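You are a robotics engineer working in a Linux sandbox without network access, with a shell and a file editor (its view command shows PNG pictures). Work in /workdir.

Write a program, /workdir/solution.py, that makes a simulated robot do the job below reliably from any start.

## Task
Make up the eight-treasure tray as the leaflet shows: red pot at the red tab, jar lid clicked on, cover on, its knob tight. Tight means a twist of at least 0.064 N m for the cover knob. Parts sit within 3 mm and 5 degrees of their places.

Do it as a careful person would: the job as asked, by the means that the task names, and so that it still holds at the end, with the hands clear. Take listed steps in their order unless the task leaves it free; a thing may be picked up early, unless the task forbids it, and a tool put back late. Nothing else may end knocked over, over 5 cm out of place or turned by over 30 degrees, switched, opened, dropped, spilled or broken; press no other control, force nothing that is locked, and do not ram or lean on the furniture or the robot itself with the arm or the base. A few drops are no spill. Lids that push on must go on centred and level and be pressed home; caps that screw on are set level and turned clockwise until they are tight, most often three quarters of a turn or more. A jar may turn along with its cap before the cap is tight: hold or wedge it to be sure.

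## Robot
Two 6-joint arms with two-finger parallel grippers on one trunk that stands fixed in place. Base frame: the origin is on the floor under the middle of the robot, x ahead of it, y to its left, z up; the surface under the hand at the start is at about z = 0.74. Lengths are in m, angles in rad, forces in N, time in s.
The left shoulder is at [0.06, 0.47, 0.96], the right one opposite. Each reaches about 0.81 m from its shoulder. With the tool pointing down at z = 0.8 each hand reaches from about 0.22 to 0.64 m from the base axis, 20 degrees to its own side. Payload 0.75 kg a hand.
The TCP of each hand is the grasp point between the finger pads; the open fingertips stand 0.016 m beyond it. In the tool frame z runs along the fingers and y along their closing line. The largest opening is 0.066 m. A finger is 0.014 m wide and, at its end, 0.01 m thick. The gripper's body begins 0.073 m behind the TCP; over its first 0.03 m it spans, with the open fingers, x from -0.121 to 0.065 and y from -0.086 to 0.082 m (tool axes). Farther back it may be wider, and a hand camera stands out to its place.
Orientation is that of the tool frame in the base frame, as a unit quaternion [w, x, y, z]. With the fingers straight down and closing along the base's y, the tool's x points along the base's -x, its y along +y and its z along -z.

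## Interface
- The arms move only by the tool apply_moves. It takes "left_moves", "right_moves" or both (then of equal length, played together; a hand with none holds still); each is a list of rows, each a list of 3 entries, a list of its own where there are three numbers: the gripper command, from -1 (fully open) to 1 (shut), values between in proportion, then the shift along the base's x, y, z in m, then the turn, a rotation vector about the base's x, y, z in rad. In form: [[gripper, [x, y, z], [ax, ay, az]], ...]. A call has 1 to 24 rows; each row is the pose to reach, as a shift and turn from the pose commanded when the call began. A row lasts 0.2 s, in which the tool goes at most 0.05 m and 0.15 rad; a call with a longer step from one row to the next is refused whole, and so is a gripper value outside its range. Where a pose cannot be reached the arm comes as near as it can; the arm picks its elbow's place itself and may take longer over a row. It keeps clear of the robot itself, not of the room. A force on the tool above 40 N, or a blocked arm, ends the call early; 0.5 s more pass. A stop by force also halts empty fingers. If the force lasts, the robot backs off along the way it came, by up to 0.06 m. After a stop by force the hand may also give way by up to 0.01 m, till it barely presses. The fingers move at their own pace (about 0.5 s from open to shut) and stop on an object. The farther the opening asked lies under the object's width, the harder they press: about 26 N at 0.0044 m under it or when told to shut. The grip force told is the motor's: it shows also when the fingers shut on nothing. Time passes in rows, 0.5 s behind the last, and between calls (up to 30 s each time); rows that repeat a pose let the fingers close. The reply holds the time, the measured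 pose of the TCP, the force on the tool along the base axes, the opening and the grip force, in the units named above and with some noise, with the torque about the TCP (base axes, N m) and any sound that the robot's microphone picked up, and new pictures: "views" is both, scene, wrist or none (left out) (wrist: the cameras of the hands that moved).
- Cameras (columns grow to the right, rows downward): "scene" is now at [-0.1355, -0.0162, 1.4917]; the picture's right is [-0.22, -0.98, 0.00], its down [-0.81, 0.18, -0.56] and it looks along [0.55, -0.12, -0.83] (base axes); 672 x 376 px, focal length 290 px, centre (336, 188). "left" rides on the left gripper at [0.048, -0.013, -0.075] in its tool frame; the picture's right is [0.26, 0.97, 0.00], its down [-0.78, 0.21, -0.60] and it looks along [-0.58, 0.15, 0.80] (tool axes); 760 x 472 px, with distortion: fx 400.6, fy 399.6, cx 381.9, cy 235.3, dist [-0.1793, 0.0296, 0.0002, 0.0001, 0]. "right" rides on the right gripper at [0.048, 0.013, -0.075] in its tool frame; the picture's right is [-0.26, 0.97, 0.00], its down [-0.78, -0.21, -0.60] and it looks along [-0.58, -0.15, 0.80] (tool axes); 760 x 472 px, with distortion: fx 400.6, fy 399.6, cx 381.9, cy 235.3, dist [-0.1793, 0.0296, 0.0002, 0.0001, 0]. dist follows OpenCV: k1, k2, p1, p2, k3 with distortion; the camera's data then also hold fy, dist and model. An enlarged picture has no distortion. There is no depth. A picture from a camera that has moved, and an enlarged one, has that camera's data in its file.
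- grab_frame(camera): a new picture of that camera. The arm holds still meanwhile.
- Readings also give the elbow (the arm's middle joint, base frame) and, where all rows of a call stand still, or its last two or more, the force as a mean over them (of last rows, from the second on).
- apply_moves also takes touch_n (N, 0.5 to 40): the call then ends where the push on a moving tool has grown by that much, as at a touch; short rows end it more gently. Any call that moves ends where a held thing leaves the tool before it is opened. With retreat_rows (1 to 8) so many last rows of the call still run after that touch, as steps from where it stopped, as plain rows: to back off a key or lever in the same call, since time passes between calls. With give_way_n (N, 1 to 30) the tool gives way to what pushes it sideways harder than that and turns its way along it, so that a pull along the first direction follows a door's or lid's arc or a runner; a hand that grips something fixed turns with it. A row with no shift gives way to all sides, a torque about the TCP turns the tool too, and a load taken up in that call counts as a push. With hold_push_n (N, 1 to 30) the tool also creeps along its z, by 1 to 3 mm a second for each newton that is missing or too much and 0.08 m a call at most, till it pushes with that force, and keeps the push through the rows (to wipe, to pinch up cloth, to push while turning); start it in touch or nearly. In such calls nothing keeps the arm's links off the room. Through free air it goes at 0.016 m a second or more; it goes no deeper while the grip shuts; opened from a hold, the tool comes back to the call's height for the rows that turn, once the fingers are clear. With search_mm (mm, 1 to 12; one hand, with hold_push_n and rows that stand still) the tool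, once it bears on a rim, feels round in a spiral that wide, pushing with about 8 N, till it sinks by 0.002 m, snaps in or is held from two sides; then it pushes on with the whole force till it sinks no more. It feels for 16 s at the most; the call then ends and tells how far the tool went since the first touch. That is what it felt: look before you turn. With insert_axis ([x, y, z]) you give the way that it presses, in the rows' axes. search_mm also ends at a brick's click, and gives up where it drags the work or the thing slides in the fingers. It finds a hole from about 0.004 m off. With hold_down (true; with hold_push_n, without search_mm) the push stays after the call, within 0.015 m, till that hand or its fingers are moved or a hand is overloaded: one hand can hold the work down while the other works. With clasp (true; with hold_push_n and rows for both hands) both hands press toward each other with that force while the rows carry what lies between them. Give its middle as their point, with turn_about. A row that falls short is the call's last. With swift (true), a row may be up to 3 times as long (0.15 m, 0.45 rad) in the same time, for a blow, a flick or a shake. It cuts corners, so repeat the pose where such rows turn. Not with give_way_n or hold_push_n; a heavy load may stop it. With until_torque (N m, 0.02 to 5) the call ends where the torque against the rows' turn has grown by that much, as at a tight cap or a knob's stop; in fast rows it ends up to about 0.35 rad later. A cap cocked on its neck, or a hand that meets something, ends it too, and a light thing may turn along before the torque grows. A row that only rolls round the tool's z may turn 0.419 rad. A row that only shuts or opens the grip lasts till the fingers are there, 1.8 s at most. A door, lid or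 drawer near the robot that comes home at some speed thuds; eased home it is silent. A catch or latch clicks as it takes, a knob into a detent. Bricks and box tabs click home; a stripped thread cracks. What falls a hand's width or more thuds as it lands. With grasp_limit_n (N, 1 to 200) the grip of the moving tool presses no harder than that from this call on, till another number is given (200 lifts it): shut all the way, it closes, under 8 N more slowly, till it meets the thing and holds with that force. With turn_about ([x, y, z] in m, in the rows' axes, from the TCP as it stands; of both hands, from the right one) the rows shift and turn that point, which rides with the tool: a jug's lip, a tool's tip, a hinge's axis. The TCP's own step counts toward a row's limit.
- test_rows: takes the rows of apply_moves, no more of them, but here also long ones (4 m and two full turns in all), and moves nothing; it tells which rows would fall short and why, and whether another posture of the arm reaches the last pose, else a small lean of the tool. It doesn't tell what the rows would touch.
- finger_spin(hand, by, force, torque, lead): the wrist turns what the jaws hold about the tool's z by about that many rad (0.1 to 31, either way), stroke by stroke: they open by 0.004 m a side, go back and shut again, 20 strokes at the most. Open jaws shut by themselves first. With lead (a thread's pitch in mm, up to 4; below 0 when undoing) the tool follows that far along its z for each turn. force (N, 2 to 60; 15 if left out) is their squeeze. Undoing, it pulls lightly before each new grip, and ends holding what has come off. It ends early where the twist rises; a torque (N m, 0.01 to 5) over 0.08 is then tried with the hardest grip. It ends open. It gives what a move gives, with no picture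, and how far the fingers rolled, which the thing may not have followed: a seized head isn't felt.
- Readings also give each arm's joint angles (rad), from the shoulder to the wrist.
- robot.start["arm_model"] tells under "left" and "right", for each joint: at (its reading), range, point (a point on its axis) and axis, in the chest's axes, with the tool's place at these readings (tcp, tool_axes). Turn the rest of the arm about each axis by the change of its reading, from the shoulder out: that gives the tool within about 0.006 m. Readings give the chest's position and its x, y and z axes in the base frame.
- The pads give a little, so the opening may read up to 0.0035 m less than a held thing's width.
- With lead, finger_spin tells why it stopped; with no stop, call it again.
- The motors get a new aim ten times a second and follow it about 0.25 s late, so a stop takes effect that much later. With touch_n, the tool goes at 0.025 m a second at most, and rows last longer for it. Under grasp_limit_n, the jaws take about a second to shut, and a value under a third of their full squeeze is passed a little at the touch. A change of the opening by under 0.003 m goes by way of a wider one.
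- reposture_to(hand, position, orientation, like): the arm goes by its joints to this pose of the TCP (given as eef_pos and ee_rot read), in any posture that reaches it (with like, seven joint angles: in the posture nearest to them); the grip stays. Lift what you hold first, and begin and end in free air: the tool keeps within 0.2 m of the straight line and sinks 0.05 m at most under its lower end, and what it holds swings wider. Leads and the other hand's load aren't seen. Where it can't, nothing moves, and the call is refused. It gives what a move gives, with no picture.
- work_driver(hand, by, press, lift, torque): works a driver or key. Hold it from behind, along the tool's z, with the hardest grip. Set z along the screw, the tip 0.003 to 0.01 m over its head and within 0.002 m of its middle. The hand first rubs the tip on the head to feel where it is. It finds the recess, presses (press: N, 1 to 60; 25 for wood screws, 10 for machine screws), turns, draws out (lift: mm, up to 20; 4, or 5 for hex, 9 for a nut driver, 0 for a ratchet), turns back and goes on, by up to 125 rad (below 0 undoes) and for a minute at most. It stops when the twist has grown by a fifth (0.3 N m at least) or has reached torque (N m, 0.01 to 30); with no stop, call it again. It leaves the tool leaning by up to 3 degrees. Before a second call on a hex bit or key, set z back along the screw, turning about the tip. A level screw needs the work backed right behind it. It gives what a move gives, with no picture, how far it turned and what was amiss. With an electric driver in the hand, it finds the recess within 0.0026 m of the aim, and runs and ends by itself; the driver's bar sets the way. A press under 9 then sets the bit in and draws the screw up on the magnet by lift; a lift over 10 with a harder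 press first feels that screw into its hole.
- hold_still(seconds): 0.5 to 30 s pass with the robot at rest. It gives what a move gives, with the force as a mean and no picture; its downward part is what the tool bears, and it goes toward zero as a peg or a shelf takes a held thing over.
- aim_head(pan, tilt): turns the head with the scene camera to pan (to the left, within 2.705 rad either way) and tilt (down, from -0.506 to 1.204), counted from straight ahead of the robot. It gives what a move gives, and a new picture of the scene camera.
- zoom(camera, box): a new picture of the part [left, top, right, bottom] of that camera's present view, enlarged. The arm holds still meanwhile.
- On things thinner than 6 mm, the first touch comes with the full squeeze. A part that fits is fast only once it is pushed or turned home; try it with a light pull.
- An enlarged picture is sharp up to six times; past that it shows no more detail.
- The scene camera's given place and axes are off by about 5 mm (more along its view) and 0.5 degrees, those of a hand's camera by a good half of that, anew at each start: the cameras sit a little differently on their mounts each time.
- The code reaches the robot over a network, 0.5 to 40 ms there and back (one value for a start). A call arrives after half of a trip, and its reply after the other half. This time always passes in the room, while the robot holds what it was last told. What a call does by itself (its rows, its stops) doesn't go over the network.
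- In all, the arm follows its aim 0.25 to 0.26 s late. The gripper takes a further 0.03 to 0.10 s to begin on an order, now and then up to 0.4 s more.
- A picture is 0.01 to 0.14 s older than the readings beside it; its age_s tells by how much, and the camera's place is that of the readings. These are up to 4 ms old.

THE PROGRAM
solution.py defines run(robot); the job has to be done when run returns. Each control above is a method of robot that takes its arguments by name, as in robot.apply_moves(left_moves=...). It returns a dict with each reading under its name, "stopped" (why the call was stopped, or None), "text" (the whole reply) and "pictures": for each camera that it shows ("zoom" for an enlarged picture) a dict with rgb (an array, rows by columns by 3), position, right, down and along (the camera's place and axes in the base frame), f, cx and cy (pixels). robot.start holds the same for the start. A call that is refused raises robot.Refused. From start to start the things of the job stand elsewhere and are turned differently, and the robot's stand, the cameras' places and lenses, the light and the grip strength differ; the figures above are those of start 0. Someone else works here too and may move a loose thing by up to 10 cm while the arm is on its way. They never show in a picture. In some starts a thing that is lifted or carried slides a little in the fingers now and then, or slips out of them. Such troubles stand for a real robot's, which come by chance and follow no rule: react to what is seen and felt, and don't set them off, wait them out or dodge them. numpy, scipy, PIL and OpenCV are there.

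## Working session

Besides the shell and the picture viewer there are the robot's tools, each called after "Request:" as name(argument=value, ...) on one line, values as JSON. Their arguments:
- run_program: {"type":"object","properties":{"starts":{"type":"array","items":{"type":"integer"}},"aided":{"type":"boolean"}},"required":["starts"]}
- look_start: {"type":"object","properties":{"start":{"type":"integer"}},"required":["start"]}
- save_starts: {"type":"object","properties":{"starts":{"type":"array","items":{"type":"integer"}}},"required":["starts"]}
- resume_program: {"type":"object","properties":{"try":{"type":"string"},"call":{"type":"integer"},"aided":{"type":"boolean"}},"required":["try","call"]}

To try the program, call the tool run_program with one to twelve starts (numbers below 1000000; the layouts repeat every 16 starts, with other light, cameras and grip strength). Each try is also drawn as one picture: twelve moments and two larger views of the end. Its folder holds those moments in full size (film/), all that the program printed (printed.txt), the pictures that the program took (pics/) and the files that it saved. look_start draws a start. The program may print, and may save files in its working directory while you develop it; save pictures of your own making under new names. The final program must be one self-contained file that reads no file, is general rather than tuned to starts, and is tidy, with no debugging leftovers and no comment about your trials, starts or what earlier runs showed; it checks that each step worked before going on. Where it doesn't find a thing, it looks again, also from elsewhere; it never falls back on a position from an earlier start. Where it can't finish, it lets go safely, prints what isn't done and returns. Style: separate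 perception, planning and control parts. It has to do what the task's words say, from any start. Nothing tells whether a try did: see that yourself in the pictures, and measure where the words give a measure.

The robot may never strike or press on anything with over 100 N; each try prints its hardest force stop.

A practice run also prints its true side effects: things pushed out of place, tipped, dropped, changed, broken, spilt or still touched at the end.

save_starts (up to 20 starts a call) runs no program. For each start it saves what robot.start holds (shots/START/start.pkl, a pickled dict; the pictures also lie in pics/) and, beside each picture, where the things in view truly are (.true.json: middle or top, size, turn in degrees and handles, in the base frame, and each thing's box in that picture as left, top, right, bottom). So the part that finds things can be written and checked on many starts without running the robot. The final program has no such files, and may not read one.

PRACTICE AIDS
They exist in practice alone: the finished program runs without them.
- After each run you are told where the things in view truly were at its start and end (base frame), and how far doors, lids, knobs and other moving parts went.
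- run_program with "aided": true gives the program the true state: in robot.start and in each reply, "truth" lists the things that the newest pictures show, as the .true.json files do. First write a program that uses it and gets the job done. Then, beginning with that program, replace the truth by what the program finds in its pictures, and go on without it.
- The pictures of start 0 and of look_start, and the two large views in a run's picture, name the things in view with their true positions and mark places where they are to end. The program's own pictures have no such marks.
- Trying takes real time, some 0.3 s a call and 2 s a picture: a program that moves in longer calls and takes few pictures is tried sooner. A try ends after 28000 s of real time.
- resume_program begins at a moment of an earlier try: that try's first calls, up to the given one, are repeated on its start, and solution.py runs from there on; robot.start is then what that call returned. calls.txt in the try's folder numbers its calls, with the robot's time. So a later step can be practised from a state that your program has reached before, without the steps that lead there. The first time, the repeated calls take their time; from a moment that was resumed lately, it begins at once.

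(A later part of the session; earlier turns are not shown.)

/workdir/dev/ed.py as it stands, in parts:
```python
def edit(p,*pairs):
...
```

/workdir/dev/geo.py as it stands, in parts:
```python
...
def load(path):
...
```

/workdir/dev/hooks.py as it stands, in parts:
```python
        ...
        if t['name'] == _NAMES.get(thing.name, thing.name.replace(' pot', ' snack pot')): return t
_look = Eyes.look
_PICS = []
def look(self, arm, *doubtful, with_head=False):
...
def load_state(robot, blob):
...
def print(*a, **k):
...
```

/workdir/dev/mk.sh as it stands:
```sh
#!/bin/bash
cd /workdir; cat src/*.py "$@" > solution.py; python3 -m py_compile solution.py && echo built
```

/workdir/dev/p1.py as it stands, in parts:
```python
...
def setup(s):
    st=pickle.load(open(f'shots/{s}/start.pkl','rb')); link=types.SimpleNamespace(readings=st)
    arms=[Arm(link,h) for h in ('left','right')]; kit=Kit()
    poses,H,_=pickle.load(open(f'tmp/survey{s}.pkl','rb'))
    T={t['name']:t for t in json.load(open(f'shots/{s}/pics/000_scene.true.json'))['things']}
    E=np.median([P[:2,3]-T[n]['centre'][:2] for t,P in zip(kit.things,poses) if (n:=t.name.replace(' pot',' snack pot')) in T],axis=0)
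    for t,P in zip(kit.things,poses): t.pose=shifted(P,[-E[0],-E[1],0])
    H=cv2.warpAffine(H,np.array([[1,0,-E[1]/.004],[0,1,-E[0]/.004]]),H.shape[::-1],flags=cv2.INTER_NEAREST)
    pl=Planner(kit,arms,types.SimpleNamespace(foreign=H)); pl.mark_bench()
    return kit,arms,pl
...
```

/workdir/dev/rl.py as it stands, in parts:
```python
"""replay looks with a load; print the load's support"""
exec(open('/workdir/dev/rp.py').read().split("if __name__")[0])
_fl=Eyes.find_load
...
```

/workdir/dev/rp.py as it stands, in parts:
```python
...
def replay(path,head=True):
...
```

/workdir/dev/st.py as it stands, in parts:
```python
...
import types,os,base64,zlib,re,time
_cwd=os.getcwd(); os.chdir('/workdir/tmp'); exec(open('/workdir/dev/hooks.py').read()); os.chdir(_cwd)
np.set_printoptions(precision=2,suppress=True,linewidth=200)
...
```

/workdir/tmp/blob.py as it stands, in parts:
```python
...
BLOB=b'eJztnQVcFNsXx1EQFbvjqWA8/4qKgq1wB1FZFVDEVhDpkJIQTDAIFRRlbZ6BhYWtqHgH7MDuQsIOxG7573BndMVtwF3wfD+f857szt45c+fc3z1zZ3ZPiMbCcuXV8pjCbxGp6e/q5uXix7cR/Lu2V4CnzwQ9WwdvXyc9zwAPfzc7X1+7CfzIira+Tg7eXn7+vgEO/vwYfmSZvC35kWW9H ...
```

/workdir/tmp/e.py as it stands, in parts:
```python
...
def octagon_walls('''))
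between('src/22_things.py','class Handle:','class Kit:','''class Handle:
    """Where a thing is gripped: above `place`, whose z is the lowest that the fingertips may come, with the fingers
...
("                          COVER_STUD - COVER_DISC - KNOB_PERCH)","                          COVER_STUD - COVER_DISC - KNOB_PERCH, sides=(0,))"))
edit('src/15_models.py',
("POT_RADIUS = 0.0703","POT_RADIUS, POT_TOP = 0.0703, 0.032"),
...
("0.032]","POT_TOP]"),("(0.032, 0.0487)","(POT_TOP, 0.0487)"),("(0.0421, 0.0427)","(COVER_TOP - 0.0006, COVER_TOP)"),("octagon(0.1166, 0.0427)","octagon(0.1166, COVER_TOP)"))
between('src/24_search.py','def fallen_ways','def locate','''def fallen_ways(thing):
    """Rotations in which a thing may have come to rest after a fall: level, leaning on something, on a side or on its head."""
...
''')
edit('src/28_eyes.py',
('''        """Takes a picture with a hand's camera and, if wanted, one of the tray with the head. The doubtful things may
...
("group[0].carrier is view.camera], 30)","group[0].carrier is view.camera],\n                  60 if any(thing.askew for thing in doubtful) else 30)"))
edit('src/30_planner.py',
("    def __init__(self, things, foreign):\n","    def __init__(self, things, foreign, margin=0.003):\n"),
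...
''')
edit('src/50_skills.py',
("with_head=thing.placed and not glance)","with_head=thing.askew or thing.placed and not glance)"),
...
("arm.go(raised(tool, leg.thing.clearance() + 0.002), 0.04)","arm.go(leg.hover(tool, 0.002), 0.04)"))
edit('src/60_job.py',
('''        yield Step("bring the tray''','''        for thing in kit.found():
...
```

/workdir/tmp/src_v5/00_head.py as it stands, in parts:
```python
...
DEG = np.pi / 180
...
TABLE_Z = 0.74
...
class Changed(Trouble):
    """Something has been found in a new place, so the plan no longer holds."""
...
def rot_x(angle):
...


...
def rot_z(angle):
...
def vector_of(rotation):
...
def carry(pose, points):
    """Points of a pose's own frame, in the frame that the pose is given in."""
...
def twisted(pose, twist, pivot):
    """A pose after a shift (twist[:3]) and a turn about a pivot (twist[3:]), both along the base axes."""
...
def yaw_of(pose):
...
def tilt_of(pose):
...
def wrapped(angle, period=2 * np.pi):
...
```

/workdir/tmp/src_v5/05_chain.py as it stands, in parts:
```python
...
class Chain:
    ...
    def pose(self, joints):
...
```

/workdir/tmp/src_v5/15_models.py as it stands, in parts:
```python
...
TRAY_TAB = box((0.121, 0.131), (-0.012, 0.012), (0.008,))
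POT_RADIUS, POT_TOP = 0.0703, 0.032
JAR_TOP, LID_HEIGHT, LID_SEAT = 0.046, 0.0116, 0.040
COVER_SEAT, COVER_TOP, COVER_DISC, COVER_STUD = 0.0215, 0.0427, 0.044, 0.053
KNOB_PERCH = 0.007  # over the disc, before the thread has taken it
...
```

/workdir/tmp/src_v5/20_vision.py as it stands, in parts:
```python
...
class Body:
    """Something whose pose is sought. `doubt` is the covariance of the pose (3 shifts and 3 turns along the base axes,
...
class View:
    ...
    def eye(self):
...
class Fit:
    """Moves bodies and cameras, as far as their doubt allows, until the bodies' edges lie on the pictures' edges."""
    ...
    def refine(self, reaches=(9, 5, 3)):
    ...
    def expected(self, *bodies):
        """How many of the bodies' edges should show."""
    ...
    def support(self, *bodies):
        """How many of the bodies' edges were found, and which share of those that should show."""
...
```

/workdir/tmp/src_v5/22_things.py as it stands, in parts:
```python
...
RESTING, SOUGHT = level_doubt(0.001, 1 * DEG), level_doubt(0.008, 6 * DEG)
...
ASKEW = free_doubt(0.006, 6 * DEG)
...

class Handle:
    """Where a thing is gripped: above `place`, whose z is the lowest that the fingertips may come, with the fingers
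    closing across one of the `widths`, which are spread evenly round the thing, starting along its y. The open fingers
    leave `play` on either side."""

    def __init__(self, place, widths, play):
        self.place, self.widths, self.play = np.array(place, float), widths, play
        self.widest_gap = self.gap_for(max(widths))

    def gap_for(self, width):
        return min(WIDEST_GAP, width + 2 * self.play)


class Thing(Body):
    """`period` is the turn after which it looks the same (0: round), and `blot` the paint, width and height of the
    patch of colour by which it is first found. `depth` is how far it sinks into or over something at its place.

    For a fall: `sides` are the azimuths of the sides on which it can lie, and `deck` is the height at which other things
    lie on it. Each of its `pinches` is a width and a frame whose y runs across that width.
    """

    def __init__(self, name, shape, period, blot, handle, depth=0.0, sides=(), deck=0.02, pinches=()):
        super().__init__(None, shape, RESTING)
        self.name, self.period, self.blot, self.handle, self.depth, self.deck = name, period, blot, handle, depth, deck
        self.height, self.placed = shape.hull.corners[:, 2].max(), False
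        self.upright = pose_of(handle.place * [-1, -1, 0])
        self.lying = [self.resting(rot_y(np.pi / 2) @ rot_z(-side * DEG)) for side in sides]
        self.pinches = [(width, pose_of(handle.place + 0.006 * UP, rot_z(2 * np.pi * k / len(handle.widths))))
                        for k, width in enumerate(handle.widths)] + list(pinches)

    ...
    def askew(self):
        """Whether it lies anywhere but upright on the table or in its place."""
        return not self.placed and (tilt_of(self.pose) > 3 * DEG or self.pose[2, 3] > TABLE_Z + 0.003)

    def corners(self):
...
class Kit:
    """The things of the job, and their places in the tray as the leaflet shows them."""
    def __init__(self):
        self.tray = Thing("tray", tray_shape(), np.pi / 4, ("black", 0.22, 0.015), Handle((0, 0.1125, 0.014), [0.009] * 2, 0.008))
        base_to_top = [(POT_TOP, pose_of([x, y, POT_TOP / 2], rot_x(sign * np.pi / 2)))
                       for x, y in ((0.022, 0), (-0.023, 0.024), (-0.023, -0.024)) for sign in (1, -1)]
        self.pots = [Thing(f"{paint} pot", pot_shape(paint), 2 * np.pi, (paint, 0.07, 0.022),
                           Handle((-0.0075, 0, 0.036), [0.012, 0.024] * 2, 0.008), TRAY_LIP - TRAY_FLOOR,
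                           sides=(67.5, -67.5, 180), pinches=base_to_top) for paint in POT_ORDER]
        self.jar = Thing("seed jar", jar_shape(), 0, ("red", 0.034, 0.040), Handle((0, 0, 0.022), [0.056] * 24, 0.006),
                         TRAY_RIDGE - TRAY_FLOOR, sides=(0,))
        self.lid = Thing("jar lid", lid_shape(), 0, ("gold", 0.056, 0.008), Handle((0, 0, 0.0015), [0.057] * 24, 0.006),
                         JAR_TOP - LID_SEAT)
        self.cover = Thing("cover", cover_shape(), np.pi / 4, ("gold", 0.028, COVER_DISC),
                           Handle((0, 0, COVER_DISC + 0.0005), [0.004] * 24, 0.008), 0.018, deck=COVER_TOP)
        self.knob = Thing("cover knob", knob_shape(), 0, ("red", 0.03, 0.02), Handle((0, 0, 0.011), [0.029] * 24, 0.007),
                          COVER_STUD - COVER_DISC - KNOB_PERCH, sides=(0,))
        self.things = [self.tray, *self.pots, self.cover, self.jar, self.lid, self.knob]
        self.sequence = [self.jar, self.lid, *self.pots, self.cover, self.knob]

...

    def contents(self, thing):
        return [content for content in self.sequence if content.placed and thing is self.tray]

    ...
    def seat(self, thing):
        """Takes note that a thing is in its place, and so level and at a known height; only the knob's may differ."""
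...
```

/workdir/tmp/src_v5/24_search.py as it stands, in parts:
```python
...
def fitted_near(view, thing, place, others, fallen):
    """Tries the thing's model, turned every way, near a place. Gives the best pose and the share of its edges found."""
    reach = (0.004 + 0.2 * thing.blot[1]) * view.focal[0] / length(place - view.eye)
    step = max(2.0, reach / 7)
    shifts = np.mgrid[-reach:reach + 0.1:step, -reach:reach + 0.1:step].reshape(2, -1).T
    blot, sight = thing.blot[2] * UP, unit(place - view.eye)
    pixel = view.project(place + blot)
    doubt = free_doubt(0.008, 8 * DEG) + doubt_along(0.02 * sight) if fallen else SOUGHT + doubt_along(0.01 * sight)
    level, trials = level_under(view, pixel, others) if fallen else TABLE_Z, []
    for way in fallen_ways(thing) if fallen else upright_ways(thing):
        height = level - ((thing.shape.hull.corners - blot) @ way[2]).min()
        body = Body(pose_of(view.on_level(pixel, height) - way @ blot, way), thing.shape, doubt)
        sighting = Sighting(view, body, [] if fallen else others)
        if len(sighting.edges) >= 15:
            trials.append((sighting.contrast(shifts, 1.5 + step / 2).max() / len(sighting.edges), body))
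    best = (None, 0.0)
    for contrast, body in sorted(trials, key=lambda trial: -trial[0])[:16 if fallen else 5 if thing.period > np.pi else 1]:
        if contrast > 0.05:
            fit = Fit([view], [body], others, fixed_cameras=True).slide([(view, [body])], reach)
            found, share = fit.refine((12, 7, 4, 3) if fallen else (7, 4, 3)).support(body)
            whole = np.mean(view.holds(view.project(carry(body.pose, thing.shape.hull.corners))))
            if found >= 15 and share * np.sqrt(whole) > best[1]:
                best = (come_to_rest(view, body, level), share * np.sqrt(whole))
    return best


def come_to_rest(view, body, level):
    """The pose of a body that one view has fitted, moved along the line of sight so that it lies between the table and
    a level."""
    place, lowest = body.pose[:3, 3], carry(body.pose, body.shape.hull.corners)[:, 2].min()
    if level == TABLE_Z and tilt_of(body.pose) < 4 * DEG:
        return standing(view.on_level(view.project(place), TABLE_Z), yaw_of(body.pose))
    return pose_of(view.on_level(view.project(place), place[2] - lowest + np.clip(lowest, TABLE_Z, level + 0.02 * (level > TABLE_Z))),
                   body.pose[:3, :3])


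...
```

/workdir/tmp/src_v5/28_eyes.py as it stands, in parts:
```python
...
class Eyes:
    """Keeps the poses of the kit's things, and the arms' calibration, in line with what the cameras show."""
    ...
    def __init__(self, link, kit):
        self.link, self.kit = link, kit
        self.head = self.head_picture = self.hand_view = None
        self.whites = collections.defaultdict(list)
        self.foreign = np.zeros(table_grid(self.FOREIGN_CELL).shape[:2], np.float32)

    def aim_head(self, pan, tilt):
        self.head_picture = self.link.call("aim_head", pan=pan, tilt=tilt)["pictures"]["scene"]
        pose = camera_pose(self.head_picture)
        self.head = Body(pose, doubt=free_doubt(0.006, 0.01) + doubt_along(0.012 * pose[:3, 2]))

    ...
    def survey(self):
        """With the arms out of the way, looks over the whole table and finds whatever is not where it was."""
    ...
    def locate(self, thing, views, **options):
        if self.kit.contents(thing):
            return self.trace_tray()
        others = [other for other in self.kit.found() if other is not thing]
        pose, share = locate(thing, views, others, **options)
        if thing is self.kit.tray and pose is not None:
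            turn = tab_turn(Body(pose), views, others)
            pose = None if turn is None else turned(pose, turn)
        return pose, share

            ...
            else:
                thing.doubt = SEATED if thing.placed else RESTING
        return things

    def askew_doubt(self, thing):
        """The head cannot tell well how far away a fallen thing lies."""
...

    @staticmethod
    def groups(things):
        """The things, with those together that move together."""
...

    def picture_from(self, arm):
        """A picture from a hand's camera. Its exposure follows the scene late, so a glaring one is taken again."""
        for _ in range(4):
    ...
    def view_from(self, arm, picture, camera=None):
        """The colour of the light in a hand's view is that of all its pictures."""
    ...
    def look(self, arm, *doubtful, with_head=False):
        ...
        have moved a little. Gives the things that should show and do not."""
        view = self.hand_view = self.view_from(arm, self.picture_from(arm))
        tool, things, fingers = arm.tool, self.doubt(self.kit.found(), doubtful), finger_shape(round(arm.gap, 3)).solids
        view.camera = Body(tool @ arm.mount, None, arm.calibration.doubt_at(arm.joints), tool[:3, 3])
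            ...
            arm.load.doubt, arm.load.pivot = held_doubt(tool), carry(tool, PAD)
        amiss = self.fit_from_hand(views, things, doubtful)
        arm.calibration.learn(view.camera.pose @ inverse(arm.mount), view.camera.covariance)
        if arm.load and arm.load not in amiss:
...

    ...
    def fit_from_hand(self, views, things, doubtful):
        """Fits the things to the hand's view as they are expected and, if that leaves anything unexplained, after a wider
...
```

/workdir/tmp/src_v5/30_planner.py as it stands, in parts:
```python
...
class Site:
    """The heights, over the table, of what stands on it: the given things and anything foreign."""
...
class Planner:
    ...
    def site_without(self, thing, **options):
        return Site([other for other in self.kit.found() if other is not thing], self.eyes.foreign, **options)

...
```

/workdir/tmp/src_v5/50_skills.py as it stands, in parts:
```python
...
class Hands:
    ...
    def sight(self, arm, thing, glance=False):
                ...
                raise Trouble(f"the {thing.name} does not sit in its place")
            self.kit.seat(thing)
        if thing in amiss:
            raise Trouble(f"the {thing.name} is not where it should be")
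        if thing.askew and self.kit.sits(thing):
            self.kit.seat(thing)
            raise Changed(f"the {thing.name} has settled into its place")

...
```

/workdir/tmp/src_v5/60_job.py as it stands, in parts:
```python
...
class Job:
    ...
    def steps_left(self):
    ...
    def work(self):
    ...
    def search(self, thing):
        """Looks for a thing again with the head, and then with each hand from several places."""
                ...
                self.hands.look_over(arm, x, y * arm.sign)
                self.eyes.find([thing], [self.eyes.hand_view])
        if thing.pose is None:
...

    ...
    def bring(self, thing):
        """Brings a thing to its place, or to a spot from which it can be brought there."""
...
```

View /workdir/tmp/a.png

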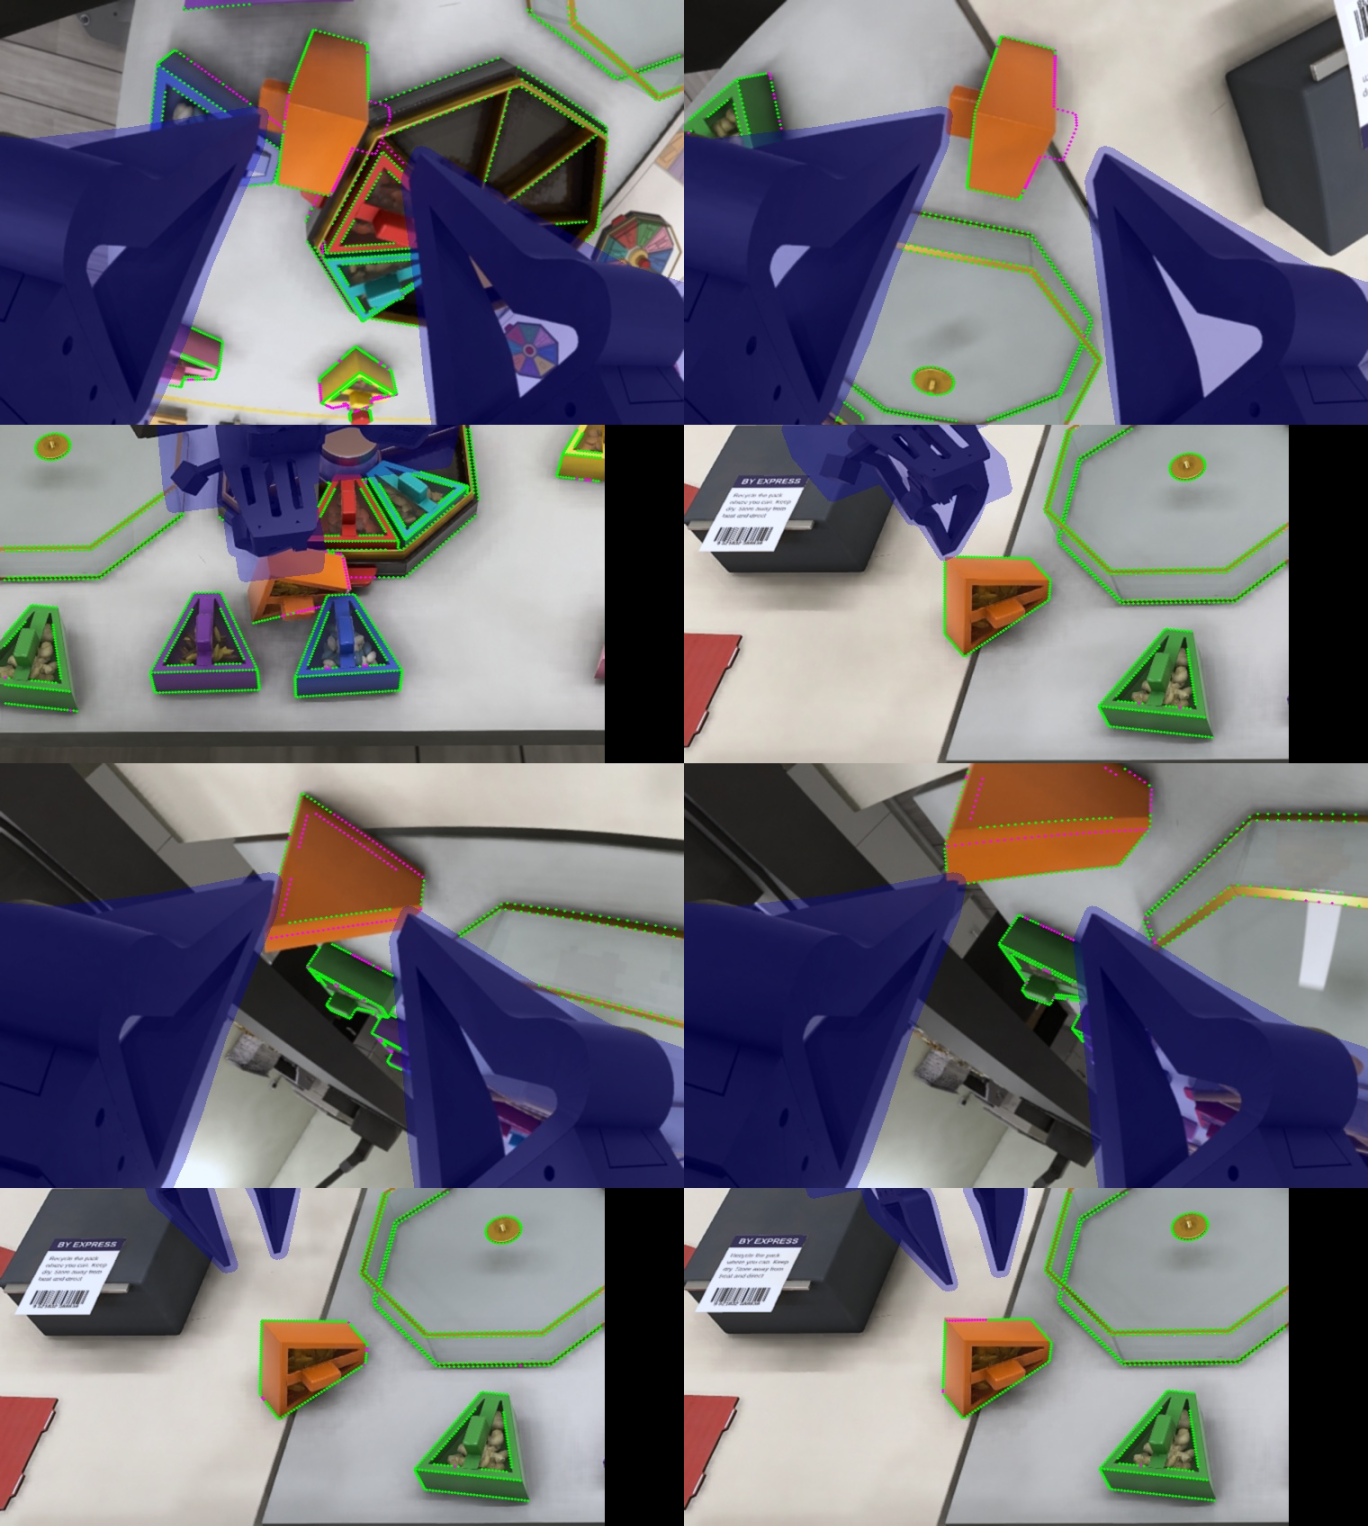

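```bash
cd /workdir && awk '/reach yellow pot/{f=1} f' runs/025_start72/dev.txt | cut -c1-230 | head -24; cat dev/rp.py dev/sf.py dev/sf2.py dev/sv.py
```

```text
[262] reach yellow pot right lean 45 
  look050 t=329 right corr [ 0.7  2.1 -0.2] [ 0.4 -0.3  0.2] sd [1.1 0.9 0.3] tra:95/97 red:57/69 tea:132/139 ora:70/74 pur:11/13 yel:80/141 gre:53/70  0.8s
  glance [] 0.2s
  look051 t=332 right corr [-0.   0.1 -0.1] [0.1 0.1 0.1] sd [1.  0.8 0.2] tra:58/68 red:20/23 tea:100/101 ora:104/111 yel:39/104 cov:34/34  0.6s
    settle 2.9 -> [-0.7  0.6 -0.1  1.6 -0.6  3. ] in 1
    settle 1.5 -> [ 0.3 -0.5 -1.4 -3.1  1.8 -3.8] in 1
PRINT 271 Could not put the yellow pot in its place: the fingers shut to 0.0 mm on the yellow pot.
[271] get_clear 
[279] survey 2.1s
      yellow pot est [ 596.7 -192.3   -0. ] [  0.   -0.  -59.5] true ([0.6, -0.192, 0.765], -149.0, 0, [0.74, 0.791])
[279] take 
[279] reach yellow pot right lean 10 [ 437.2 -225.9    0. ] [  0.   0. -15.]
  look052 t=352 right corr [ 0.5 -0.8  0.6] [-0.  -0.1 -0.1] sd [1.  0.9 0.4] tra:23/35 ora:76/77 pur:91/93 yel:146/146  0.2s
  glance [] 0.2s
  look053 t=354 right corr [-0.2 -0.2  0.3] [-0.   0.1 -0. ] sd [1.  0.9 0.3] tra:13/25 ora:35/39 pur:58/58 yel:92/109  0.3s
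    settle 2.3 -> [-0.9 -0.1 -1.6 -0.5  2.  -0.2] in 3
    settle 0.8 -> [-0.7 -0.   1.3  0.2  0.8  0.3] in 0
  look054 t=360 right corr [ 0.  -0.   0.1] [ 0.  0. -0.] sd [1.1 0.9 0.7] tra:19/24 ora:19/24 pur:32/32 yel:67/88  0.3s
    take done gap 25.1 F [-2.7, 0.6, 3.9] 
      yellow pot est [ 596.9 -191.6   -0.1] [  0.3  -0.2 -59.6] true ([0.6, -0.192, 0.765], -149.0, 0, [0.74, 0.791])
  look055 t=365 right corr [ 0.3  0.5 -0.6] [ 0.   0.  -0.2] sd [0.7 0.6 0.5] tra:68/80 red:25/27 tea:60/60 ora:106/106 pur:40/40 yel:63/89 cov:306/374 kno:26/28  0.4s
  glance [] 0.4s
[305] let_go 
  look056 t=380 right corr [0.  0.2 0.2] [-0.1 -0.1  0.1] sd [0.6 0.6 0.2] tra:147/173 red:74/77 tea:108/108 ora:151/154 pur:81/91 yel:135/137 cov:427/514 kno:56/68  0.5s
"""replay saved looks: rp.py run_dir [numbers]"""
exec(open('/workdir/dev/geo2.py').read())
import types,time,re
_NAMES = {'tray': 'lacquer tray', 'cover': 'tray cover'}
def mm(v): return np.round(np.asarray(v)*1e3,1)
class FakeArm:
    tool=property(lambda s:s.calibration.true_pose(s.joints))
def replay(path,head=True):
    st=pickle.load(open(path,'rb')); p=dict(st['picture']); p['rgb']=cv2.imdecode(p['rgb'],1)
    s=int(re.search(r'start(\d+)',path).group(1))%16
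    start=pickle.load(open(f'shots/{s}/start.pkl','rb'))
    kit=Kit()
    for t,P,pl in zip(kit.things,st['poses'],st['placed']): t.pose=P; t.placed=pl
    a=FakeArm(); a.side=st['side']; a.joints=st['joints']; a.gap=st['gap']; a.mount=st['mount']; a.hold=st['hold']
    a.chain=Chain(a.side,start)
    if 'shoulder' in st: a.chain.shoulder=st['shoulder']
    a.calibration=Calibration(a.chain); a.calibration.state,a.calibration.covariance,a.calibration.last_joints=[x.copy() for x in st['cal']]
    by={t.name:t for t in kit.things}; a.load=by.get(st['load'])
    pics={a.side:p}; eyes=Eyes(types.SimpleNamespace(call=lambda *x,**k:{'pictures':pics}),kit)
    if 'zoom' in st:
        pics['zoom']=dict(st['zoom'],rgb=cv2.imdecode(st['zoom']['rgb'],1)); eyes.head=Body(st['head'][0],doubt=st['head'][1]); eyes.head_picture=dict(st['head'][2],rgb=np.full(st['head'][2]['rgb'],128,np.uint8))
    before=a.tool; t0=time.time()
    amiss=eyes.look(a,*[by[n] for n in st['doubtful']],with_head='zoom' in st and head)
    truth={t['name']:t for t in st['truth'] or []}
    tr={t:truth.get(_NAMES.get(t.name,t.name.replace(' pot',' snack pot'))) for t in kit.things}
    return types.SimpleNamespace(st=st,kit=kit,arm=a,eyes=eyes,amiss=amiss,corr=twist_between(before,a.tool),dt=time.time()-t0,truth=tr,doubtful=[by[n] for n in st['doubtful']])
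def centre(t):
    if t.name=='tray': return t.pose[:3,3]+0.008*t.pose[:3,0]+0.0155*UP
    return carry(t.pose,[0,0,{'seed jar':.0235,'jar lid':.006,'cover':.027,'cover knob':.013}.get(t.name,.0255)])
def line(r):
    f=r.eyes.fit; out='corr %s %s '%(mm(r.corr[:3]),np.round(r.corr[3:]/DEG,1))
    out+=' '.join('%s:%d/%d'%(t.name.replace('seed ','').replace('jar ','').replace('cover ','')[:3],f.support(t)[0],f.expected(t)) for t in r.kit.found() if f.expected(t)>10)
    L=r.arm.load
    if L and r.kit.tray in r.doubtful and r.truth[L] and r.truth[r.kit.tray]:
        out+=' RELERR %s'%mm((centre(L)-centre(r.kit.tray))-(np.array(r.truth[L]['centre'])-r.truth[r.kit.tray]['centre']))
    return out+(' AMISS %s'%[t.name for t in r.amiss] if r.amiss else '')+' %.1fs'%r.dt
if __name__=='__main__':
    d=sys.argv[1]; ims=[]
    for path in ([f'runs/{d}/look{int(n):03d}.pkl' for n in sys.argv[2:]] or sorted(glob.glob(f'runs/{d}/look*.pkl'))):
        r=replay(path); print(path[-7:-4],r.st['load'] or '-',line(r))
        if sys.argv[2:]: ims.append(draw(r.eyes.hand_view,r.eyes.fit,1,False))
    if ims: tile(ims,'tmp/a.png',2,760,472)
"""replay saved surveys and plan the righting: sf.py run:n ..."""
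exec(open('/workdir/dev/st.py').read())
def resurvey(d,n):
    st=pickle.load(open(f'runs/{d}/survey{n}.pkl','rb'))
    k=max(m for f in glob.glob(f'runs/{d}/state*.pkl') if (m:=int(re.search(r'state(\d+)',f).group(1)))<int(n))
    j=state(d,k); kit,eyes=j.kit,j.eyes
    for t,P,pl in zip(kit.things,st['poses'],st['placed']): t.pose,t.placed=P,pl
    eyes.head=Body(st['head'][0],doubt=st['head'][1]); zooms=[dict(z,rgb=cv2.imdecode(z['rgb'],1)) for z in st['zooms']]; it=iter(zooms+zooms)
    eyes.link.call=lambda *a,**k:{'pictures':{'zoom':next(it)}}; eyes.link.readings['truth']=st['truth']
    t0=time.time(); _sv(eyes); j.dt=time.time()-t0; j.before=st['poses']; j.zooms=zooms
    for a in j.arms: a.load=None
    return j
def centre(t):
    if t.name=='tray': return t.pose[:3,3]+0.008*t.pose[:3,0]+0.0155*UP
    return carry(t.pose,[0,0,{'seed jar':.0235,'jar lid':.006,'cover':.027,'cover knob':.013}.get(t.name,.0255)])
if __name__=='__main__':
  for a in sys.argv[1:]:
    d,n=a.split(':'); j=resurvey(d,n); link=j.link
    E=np.median([centre(t)-tr['centre'] for t in j.kit.found() if (tr:=true_of(link,t))],axis=0)
    for t,b in zip(j.kit.things,j.before):
        if t.pose is None: _print(a,t.name,'NOT FOUND'); continue
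        if b is None or t.askew or length((b-t.pose)[:3,3])>0.005:
            tr=true_of(link,t); _print(a,t.name,'err',tr and mm(centre(t)-E-tr['centre']),'tilt %.0f'%(tilt_of(t.pose)/DEG),'true',tr and (tr['centre'],tr['tilt']),'%.0fs'%j.dt)
            if t.askew:
                t0=time.time()
                for step in range(4):
                    try: l=j.planner.righting(t)
                    except Trouble as e: _print('    ',e); break
                    _print('    ',l.arm.side,'w %.0f'%(l.width*1e3),'tool z',(t.pose@l.grip)[:3,2].round(2),'->',(l.spot@l.grip)[:3,2].round(2),show(l.spot),'%.0fs'%(time.time()-t0)); t.pose=l.spot
                    if not t.askew: break
exec(open('/workdir/dev/sf.py').read().split("if __name__")[0])
_fn=fitted_near
def fitted_near(view,thing,place,others,fallen):
    t0=time.time(); p,s=_fn(view,thing,place,others,fallen)
    if fallen or p is not None: _print('   lead',thing.name,fallen,mm(place[:2]),'share %.2f'%s,p is not None and (show(p),'tilt %.0f'%(tilt_of(p)/DEG)),'%.1fs'%(time.time()-t0))
    return p,s
for a in sys.argv[1:]:
    d,n=a.split(':'); j=resurvey(d,n); link=j.link
    for t,b in zip(j.kit.things,j.before):
        if t.pose is None: _print(a,t.name,'NOT FOUND'); continue
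        if b is None or t.askew or length((b-t.pose)[:3,3])>0.005:
            tr=true_of(link,t); _print(a,t.name,mm(centre(t)),'tilt %.0f'%(tilt_of(t.pose)/DEG),'true',tr and (tr['centre'],tr['tilt']),'%.0fs'%j.dt)
"""show the zooms of a saved survey round a place: sv.py run n x y"""
exec(open('/workdir/dev/geo2.py').read())
def survey_crop(d,n,x,y,r=0.13):
    st=pickle.load(open(f'runs/{d}/survey{n}.pkl','rb')); best=None
    for z in st['zooms'][:4]:
        v=View(dict(z,rgb=cv2.imdecode(z['rgb'],1)),Body(st['head'][0])); u=v.project([x,y,0.76]); m=min(*u,*(v.size-u))
        if best is None or m>best[0]: best=(m,v)
    return crop(best[1],box((x-r,x+r),(y-r,y+r),(0.76,)),0)
if __name__=='__main__':
    a=sys.argv[1:]; tile([survey_crop(a[k],a[k+1],float(a[k+2]),float(a[k+3])) for k in range(0,len(a),4)],'tmp/a.png',2,640,480)
```

```bash
cd /workdir && export OMP_NUM_THREADS=1 OPENBLAS_NUM_THREADS=1 && python3 - <<'E'
import sys; sys.path.insert(0,'dev')
from ed import *
edit('src/22_things.py',
("""patch of colour by which it is first found. `depth` is how far it sinks into or over something at its place.
""","""patch of colour by which it is first found. `lookalikes` are moves in its own frame after which it looks much the same.
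    `depth` is how far it sinks into or over something at its place.
"""),
("sides=(), deck=0.02, pinches=()):","sides=(), deck=0.02, pinches=(), lookalikes=()):"),
("        self.height, self.placed = shape.hull.corners[:, 2].max(), False\n","        self.height, self.lookalikes, self.placed = shape.hull.corners[:, 2].max(), lookalikes, False\n"),
("""        self.pots = [Thing(""","""        lookalikes = [twisted(np.eye(4), np.r_[0, 0, 0, vector_of(rot_z(yaw * DEG) @ rot_x(flip))], POT_MIDDLE)
                      for flip in (0, np.pi) for yaw in (0, 112.5, -112.5) if flip or yaw]
        self.pots = [Thing("""),
("sides=(67.5, -67.5, 180), pinches=base_to_top) for","sides=(67.5, -67.5, 180), pinches=base_to_top, lookalikes=lookalikes) for"))
edit('src/15_models.py',("POT_RADIUS, POT_TOP = 0.0703, 0.032\n","POT_RADIUS, POT_TOP = 0.0703, 0.032\nPOT_MIDDLE = np.array([-0.009, 0, POT_TOP / 2])  # equally far from its three long walls\n"))
edit('src/24_search.py',
("""def come_to_rest(view, body, level):""","""def better_lookalike(thing, pose, views, others):
    \"\"\"A pose in which the thing looks much as in a given one and suits the views clearly better, with the share of its edges
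    found; or None. Edges found count for a pose, and edges missed against it.\"\"\"
    trials = []
    for change in [np.eye(4), *thing.lookalikes] if thing.lookalikes else []:
        body = Body(pose @ change, thing.shape, ASKEW if lies_askew(pose) else SOUGHT)
        if not trials or carry(body.pose, thing.shape.hull.corners)[:, 2].min() > TABLE_Z - 0.01:
            fit = Fit(views, [body], others, fixed_cameras=True).refine((12, 7, 4, 3))
            found, share = fit.support(body)
            trials.append((2 * found - fit.expected(body) + (0 if trials else 10 + 0.1 * found), body.pose, share))
    best = max(trials, key=lambda trial: trial[0], default=None)
    return None if best is None or best is trials[0] else best[1:]


def come_to_rest(view, body, level):"""),
("""                best = (come_to_rest(view, body, level), share * np.sqrt(whole))
    return best
""","""                best = (come_to_rest(view, body, level), share * np.sqrt(whole))
    return best[1] > 0.4 and better_lookalike(thing, best[0], [view], others) or best
"""))
edit('src/22_things.py',
("""        return not self.placed and (tilt_of(self.pose) > 3 * DEG or self.pose[2, 3] > TABLE_Z + 0.003)
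""","""        return not self.placed and lies_askew(self.pose)
"""),
("""class Handle:""","""def lies_askew(pose):
    return tilt_of(pose) > 3 * DEG or pose[2, 3] > TABLE_Z + 0.003


class Handle:"""))
E
cat > dev/la.py <<'E'
"""lookalike check over saved looks"""
exec(open('/workdir/dev/rp.py').read().split("if __name__")[0])
for d in sys.argv[1:]:
  n=0
  for path in sorted(glob.glob(f'runs/{d}/look*.pkl')):
    st=pickle.load(open(path,'rb'))
    if not st['doubtful'] or 'pot' not in st['doubtful'][0]: continue
    kit=Kit(); k=[t.name for t in kit.things].index(st['doubtful'][0])
    if st['placed'][k]: continue
    r=replay(path); t=r.doubtful[0]; t0=time.time(); n+=1
    b=better_lookalike(t,t.pose,r.eyes.fit.views,[o for o in r.kit.found() if o is not t]); tr=r.truth[t]
    wrong=tr and tr['tilt']<5 and abs(wrapped(yaw_of(t.pose)/DEG-tr['yaw']-90,360))>20
    if b or wrong or t.askew: print(d,path[-7:-4],t.name,'share %.2f'%r.eyes.fit.support(t)[1],'WRONG' if wrong else '','askew' if t.askew else '',b and ('-> %.2f'%b[1],'yaw %.0f tilt %.0f'%(yaw_of(b[0])/DEG-90,tilt_of(b[0])/DEG)),tr and (tr['yaw'],tr['tilt']),'%.1fs'%(time.time()-t0),flush=True)
  print(d,n,'looks',flush=True)
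E
(python3 dev/la.py 025_start70 025_start72 025_start74 025_start77 023_start48 023_start50 > tmp/la1.txt 2>&1 &  python3 dev/la.py 025_start76 025_start78 023_start51 023_start53 023_start55 023_start57 > tmp/la2.txt 2>&1; wait); cat tmp/la1.txt tmp/la2.txt
```

```text
025_start70 045 yellow pot share 0.48 WRONG  ('-> 1.00', 'yaw -93 tilt 0') (-93.0, 0) 0.1s
025_start70 046 yellow pot share 0.48 WRONG  ('-> 0.98', 'yaw -93 tilt 0') (-93.0, 0) 0.0s
025_start70 047 yellow pot share 0.72 WRONG  ('-> 0.99', 'yaw -93 tilt 0') (-93.0, 0) 0.1s
025_start70 048 yellow pot share 0.71 WRONG  ('-> 0.99', 'yaw -93 tilt 0') (-93.0, 0) 0.1s
025_start70 049 yellow pot share 0.58 WRONG  ('-> 0.97', 'yaw -93 tilt 0') (-92.0, 0) 0.1s
025_start70 050 yellow pot share 0.58 WRONG  ('-> 0.96', 'yaw -93 tilt 0') (-92.0, 0) 0.1s
025_start70 051 yellow pot share 0.47 WRONG  ('-> 0.90', 'yaw -116 tilt 0') (-116.0, 0) 0.1s
025_start70 052 yellow pot share 0.44 WRONG  ('-> 1.00', 'yaw -116 tilt 0') (-116.0, 0) 0.1s
025_start70 053 yellow pot share 0.40 WRONG  ('-> 0.76', 'yaw -115 tilt 0') (-115.0, 0) 0.1s
025_start70 054 yellow pot share 0.46 WRONG  ('-> 0.95', 'yaw -115 tilt 0') (-115.0, 0) 0.1s
025_start70 055 yellow pot share 0.71 WRONG  ('-> 0.96', 'yaw -115 tilt 0') (-115.0, 0) 0.1s
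025_start70 056 yellow pot share 0.68 WRONG  ('-> 0.98', 'yaw -115 tilt 0') (-115.0, 0) 0.1s
025_start70 057 yellow pot share 0.71 WRONG  ('-> 0.98', 'yaw -112 tilt 0') (-112.0, 0) 0.1s
025_start70 058 yellow pot share 0.70 WRONG  ('-> 0.95', 'yaw -112 tilt 0') (-112.0, 0) 0.1s
025_start70 059 yellow pot share 0.57 WRONG  ('-> 0.78', 'yaw -104 tilt 0') (-105.0, 0) 0.1s
025_start70 060 yellow pot share 0.44 WRONG  ('-> 0.67', 'yaw -105 tilt 0') (-105.0, 0) 0.1s
025_start70 061 yellow pot share 0.64 WRONG  ('-> 0.91', 'yaw -99 tilt 0') (-98.0, 0) 0.1s
025_start70 062 yellow pot share 0.48 WRONG  None (-98.0, 0) 0.1s
025_start70 30 looks
025_start72 050 yellow pot share 0.55 WRONG  ('-> 0.84', 'yaw -92 tilt 0') (-92.0, 0) 0.1s
025_start72 051 yellow pot share 0.38 WRONG  ('-> 0.70', 'yaw -93 tilt 0') (-92.0, 0) 0.0s
025_start72 30 looks
025_start74 19 looks
025_start77 25 looks
023_start48 25 looks
023_start50 25 looks
025_start76 031 orange pot share 0.60  askew ('-> 0.60', 'yaw -184 tilt 96') (68.0, 97) 0.2s
025_start76 032 orange pot share 0.64  askew ('-> 0.74', 'yaw -183 tilt 97') (68.0, 97) 0.3s
025_start76 035 orange pot share 0.77  askew ('-> 0.75', 'yaw -158 tilt 89') (135.0, 90) 0.1s
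025_start76 036 orange pot share 0.67  askew ('-> 0.77', 'yaw -157 tilt 90') (135.0, 90) 0.2s
025_start76 037 orange pot share 0.74  askew None (135.0, 90) 0.2s
025_start76 038 orange pot share 0.72  askew ('-> 0.79', 'yaw -152 tilt 90') (140.0, 90) 0.2s
025_start76 039 orange pot share 0.73  askew None (140.0, 90) 0.1s
025_start76 040 orange pot share 0.72  askew ('-> 0.78', 'yaw -150 tilt 90') (142.0, 90) 0.1s
025_start76 041 orange pot share 0.71  askew ('-> 0.73', 'yaw -150 tilt 90') (142.0, 90) 0.2s
025_start76 042 orange pot share 0.78  askew ('-> 0.77', 'yaw -147 tilt 90') (145.0, 90) 0.2s
025_start76 043 orange pot share 0.81  askew None (145.0, 90) 0.2s
025_start76 046 orange pot share 0.71  askew ('-> 0.78', 'yaw -112 tilt 90') (-179.0, 90) 0.2s
025_start76 047 orange pot share 0.48  askew ('-> 0.77', 'yaw -112 tilt 90') (-179.0, 90) 0.2s
025_start76 048 orange pot share 0.61  askew ('-> 0.80', 'yaw -111 tilt 90') (-179.0, 90) 0.1s
025_start76 049 orange pot share 0.63  askew ('-> 0.79', 'yaw -109 tilt 91') (-178.0, 90) 0.2s
025_start76 050 orange pot share 0.57  askew ('-> 0.77', 'yaw -111 tilt 90') (-178.0, 90) 0.1s
025_start76 051 orange pot share 0.54  askew ('-> 0.76', 'yaw -111 tilt 90') (-178.0, 90) 0.1s
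025_start76 052 orange pot share 0.58  askew ('-> 0.82', 'yaw -111 tilt 90') (-178.0, 90) 0.2s
025_start76 053 orange pot share 0.61  askew ('-> 0.76', 'yaw -106 tilt 91') (-175.0, 90) 0.2s
025_start76 054 orange pot share 0.53  askew ('-> 0.82', 'yaw -107 tilt 90') (-175.0, 90) 0.1s
025_start76 055 orange pot share 0.59  askew ('-> 0.77', 'yaw -108 tilt 90') (-175.0, 90) 0.2s
025_start76 056 orange pot share 0.57  askew ('-> 0.87', 'yaw -108 tilt 90') (-175.0, 90) 0.1s
025_start76 28 looks
025_start78 19 looks
023_start51 25 looks
023_start53 27 looks
023_start55 22 looks
023_start57 27 looks
```

```bash
cd /workdir && export OMP_NUM_THREADS=1 OPENBLAS_NUM_THREADS=1 && python3 - <<'E'
import sys; sys.path.insert(0,'dev')
from ed import *
edit('src/24_search.py',
("""    return None if best is None or best is trials[0] else best[1:]
""","""    return best[1:] if trials and best is not trials[0] and best[2] > 0.5 else None
"""))
edit('src/28_eyes.py',
("        self.head = self.head_picture = self.hand_view = None\n","        self.head = self.head_picture = self.last_views = None\n"),
("        view = self.hand_view = self.view_from(arm, self.picture_from(arm))\n","        view = self.view_from(arm, self.picture_from(arm))\n"),
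("""        amiss = self.fit_from_hand(views, things, doubtful)
""","""        amiss, self.last_views = self.fit_from_hand(views, things, doubtful), views
"""),
("""    @staticmethod
    def find_load(""","""    def mistook(self, thing):
        \"\"\"Whether the last look shows a loose thing turned another way than it seemed; if so, its pose is put right.\"\"\"
        better = better_lookalike(thing, thing.pose, self.last_views, self.kit.others(thing))
        if better:
            thing.pose = better[0]
        return bool(better)

    @staticmethod
    def find_load("""),
("        others = [other for other in self.kit.found() if other is not thing]\n","        others = self.kit.others(thing)\n"))
edit('src/22_things.py',("""    def contents(self, thing):""","""    def others(self, thing):
        return [other for other in self.found() if other is not thing]

    def contents(self, thing):"""))
edit('src/30_planner.py',("Site([other for other in self.kit.found() if other is not thing], self.eyes.foreign","Site(self.kit.others(thing), self.eyes.foreign"))
edit('src/50_skills.py',("""            self.kit.seat(thing)
        if thing in amiss:
""","""            self.kit.seat(thing)
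        elif self.eyes.mistook(thing):
            raise Changed(f"the {thing.name} is turned another way than it seemed")
        if thing in amiss:
"""))
edit('src/60_job.py',("[self.eyes.hand_view]","self.eyes.last_views"))
edit('dev/hooks.py',("_look = Eyes.look\n","Eyes.hand_view = property(lambda self: self.last_views[0])\n_look = Eyes.look\n"))
edit('dev/rp.py',("class FakeArm:","Eyes.hand_view = property(lambda self: self.last_views[0])\nclass FakeArm:"))
E
cat > dev/la2.py <<'E'
exec(open('/workdir/dev/rp.py').read().split("if __name__")[0])
for n in (31,32,35,36,37,38,39,41,42,43,46,47,48,49,50):
    r=replay('runs/025_start76/look%03d.pkl'%n); t=r.doubtful[0]; t.pose=t.pose@t.lookalikes[2]
    print(n,r.eyes.mistook(t),end='; ')
E
python3 dev/la2.py; cat > dev/s1.py <<'E'
"""replay the first survey of runs from their pics"""
exec(open('/workdir/dev/geo2.py').read())
import types,time,re
for d in sys.argv[1:]:
    fs=sorted(glob.glob(f'runs/{d}/pics/*_zoom.png'))[:4]; sc=[f for f in sorted(glob.glob(f'runs/{d}/pics/*_scene.png')) if f<fs[0]][-1]
    it=iter([load(f[:-4]) for f in fs]); kit=Kit()
    eyes=Eyes(types.SimpleNamespace(call=lambda c,**k:{'pictures':{'scene':load(sc[:-4])} if c=='aim_head' else {'zoom':next(it)}}),kit)
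    eyes.aim_head(0,0.9); t0=time.time(); eyes.survey(); s=int(re.search(r'start(\d+)',d).group(1))%16
    T={t['name']:t for t in json.load(open(f'shots/{s}/pics/000_scene.true.json'))['things']}
    print(d,'%.0fs'%(time.time()-t0),[t.name for t in kit.things if t.pose is None or t.askew],[(t.name[:3],round(wrapped(yaw_of(t.pose)/DEG-T[n]['yaw']-90,360))) for t in kit.pots if (n:=t.name.replace(' pot',' snack pot')) in T and t.pose is not None],flush=True)
E
python3 dev/s1.py 025_start70 025_start72 025_start74 025_start76 025_start77 025_start78
```

```text
31 False; 32 False; 35 False; 36 False; 37 False; 38 False; 39 False; 41 False; 42 False; 43 False; 46 False; 47 False; 48 False; 49 False; 50 False; 025_start70 9s [] [('red', 0), ('tea', 0), ('ora', 0), ('pur', 0), ('yel', 0), ('blu', 0), ('pin', -1), ('gre', 0)]
025_start72 9s [] [('red', 0), ('tea', -1), ('ora', 0), ('pur', 0), ('yel', 0), ('blu', -1), ('pin', 0), ('gre', -1)]
025_start74 7s [] [('red', 0), ('tea', -1), ('ora', 0), ('pur', 0), ('yel', 0), ('blu', 0), ('pin', -1), ('gre', -1)]
025_start76 10s [] [('red', 0), ('tea', 0), ('ora', 0), ('pur', 1), ('yel', 1), ('blu', 0), ('pin', 0), ('gre', 0)]
025_start77 5s [] [('red', 1), ('tea', 0), ('ora', 0), ('pur', 0), ('yel', 0), ('blu', 0), ('pin', 0), ('gre', 1)]
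025_start78 9s [] [('red', 1), ('tea', 0), ('ora', 0), ('pur', 0), ('yel', 0), ('blu', 0), ('pin', 0), ('gre', 0)]
```

```bash
cd /workdir && cat > dev/xr.py <<'E'

class Enough(Exception): pass
def run(robot):
    job = load_state(robot, BLOB); bring = job.bring
    def stopping(thing):
        if thing.name == STOP_AT: raise Enough
        bring(thing)
    job.bring = stopping
    try: job.work()
    except Enough: pass
    print('left', [s.words for s in job.steps_left()][:2])
E
cat > dev/res.py <<'E'
import sys,base64,zlib
d,n=sys.argv[1:3]
open('/workdir/tmp/blob.py','w').write('\nRESUME_AT=%s\nSTOP_AT=%r\nBLOB=%r\n'%(n,(sys.argv[3:] or [None])[0],base64.b64encode(zlib.compress(open(f'/workdir/runs/{d}/state{n}.pkl','rb').read()))))
E
python3 dev/res.py 025_start76 163 "purple pot" && dev/mk.sh dev/hooks.py tmp/blob.py dev/xr.py
```

```text
built
```

Request:
resume_program(try="025_start76", call=163, aided=true)

```text
start 76: the program ran to its end; ended at 366 s after 109 calls; force stops 0; side effects: none; picture: runs/026_start76/film.png
truly, at the start (base frame, m): lacquer tray middle [0.505, -0.025, 0.755], turned -90.0 degrees; red snack pot middle [0.33, -0.128, 0.765], turned -87.0 degrees; teal snack pot middle [0.437, -0.243, 0.765], turned -83.0 degrees; orange snack pot middle [0.325, 0.392, 0.765], turned -110.0 degrees; purple snack pot middle [0.323, 0.094, 0.765], turned -89.0 degrees; yellow snack pot middle [0.541, -0.268, 0.765], turned -99.0 degrees; blue snack pot middle [0.325, -0.016, 0.765], turned -85.0 degrees; pink snack pot middle [0.333, -0.262, 0.765], turned -90.0 degrees; green snack pot middle [0.31, 0.232, 0.765], turned -97.0 degrees; seed jar middle [0.37, -0.368, 0.763], turned 44.0 degrees; tray cover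 middle [0.513, 0.244, 0.767], turned -89.0 degrees; jar lid middle [0.471, -0.373, 0.746], turned 164.0 degrees; cover knob middle [0.587, -0.37, 0.753], turned -40.0 degrees; cone shelf middle [0.331, -0.57, 0.757], turned -90.0 degrees; side board middle [0.47, -0.57, 0.795], turned -90.0 degrees; label rail middle [0.428, -0.57, 0.771], turned -90.0 degrees
truly, at the end (base frame, m): lacquer tray middle [0.506, -0.024, 0.755], turned -90.0 degrees; red snack pot middle [0.444, -0.023, 0.771], turned -90.0 degrees; teal snack pot middle [0.464, -0.074, 0.771], turned -45.0 degrees; orange snack pot middle [0.514, -0.094, 0.771], turned 0.0 degrees; purple snack pot middle [0.323, 0.094, 0.765], turned -89.0 degrees; yellow snack pot middle [0.541, -0.268, 0.765], turned -99.0 degrees; blue snack pot middle [0.294, -0.017, 0.765], turned -87.0 degrees; pink snack pot middle [0.333, -0.262, 0.765], turned -90.0 degrees; green snack pot middle [0.31, 0.232, 0.765], turned -97.0 degrees; seed jar middle [0.514, -0.024, 0.769], turned -5.0 degrees; tray cover middle [0.513, 0.244, 0.767], turned -89.0 degrees; jar lid middle [0.478, -0.425, 0.746], turned 164.0 degrees; cover knob middle [0.587, -0.37, 0.753], turned -40.0 degrees; express label middle [0.437, 0.58, 0.815], turned -90.0 degrees; leaflet middle [0.748, -0.005, 0.873], turned -90.0 degrees; gift box right inner wall middle [0.314, 0.636, 0.741], turned to 0.0 degrees (shut 90.0, open 0.0)
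truly, parts that move: gift box right inner wall turns from 90 (shut) to 0 (open) degrees: 0 at the start, 0 to 0 on the way, 0 at the end; gift box right wall top turns from 90 (shut) to 0 (open) degrees: 0 at the start, 0 to 0 on the way, 0 at the end
Planning anew: the blue pot has been moved.
Could not set the orange pot upright: the orange pot is not where it should be.
left ['put the purple pot in its place', 'put the yellow pot in its place']
```

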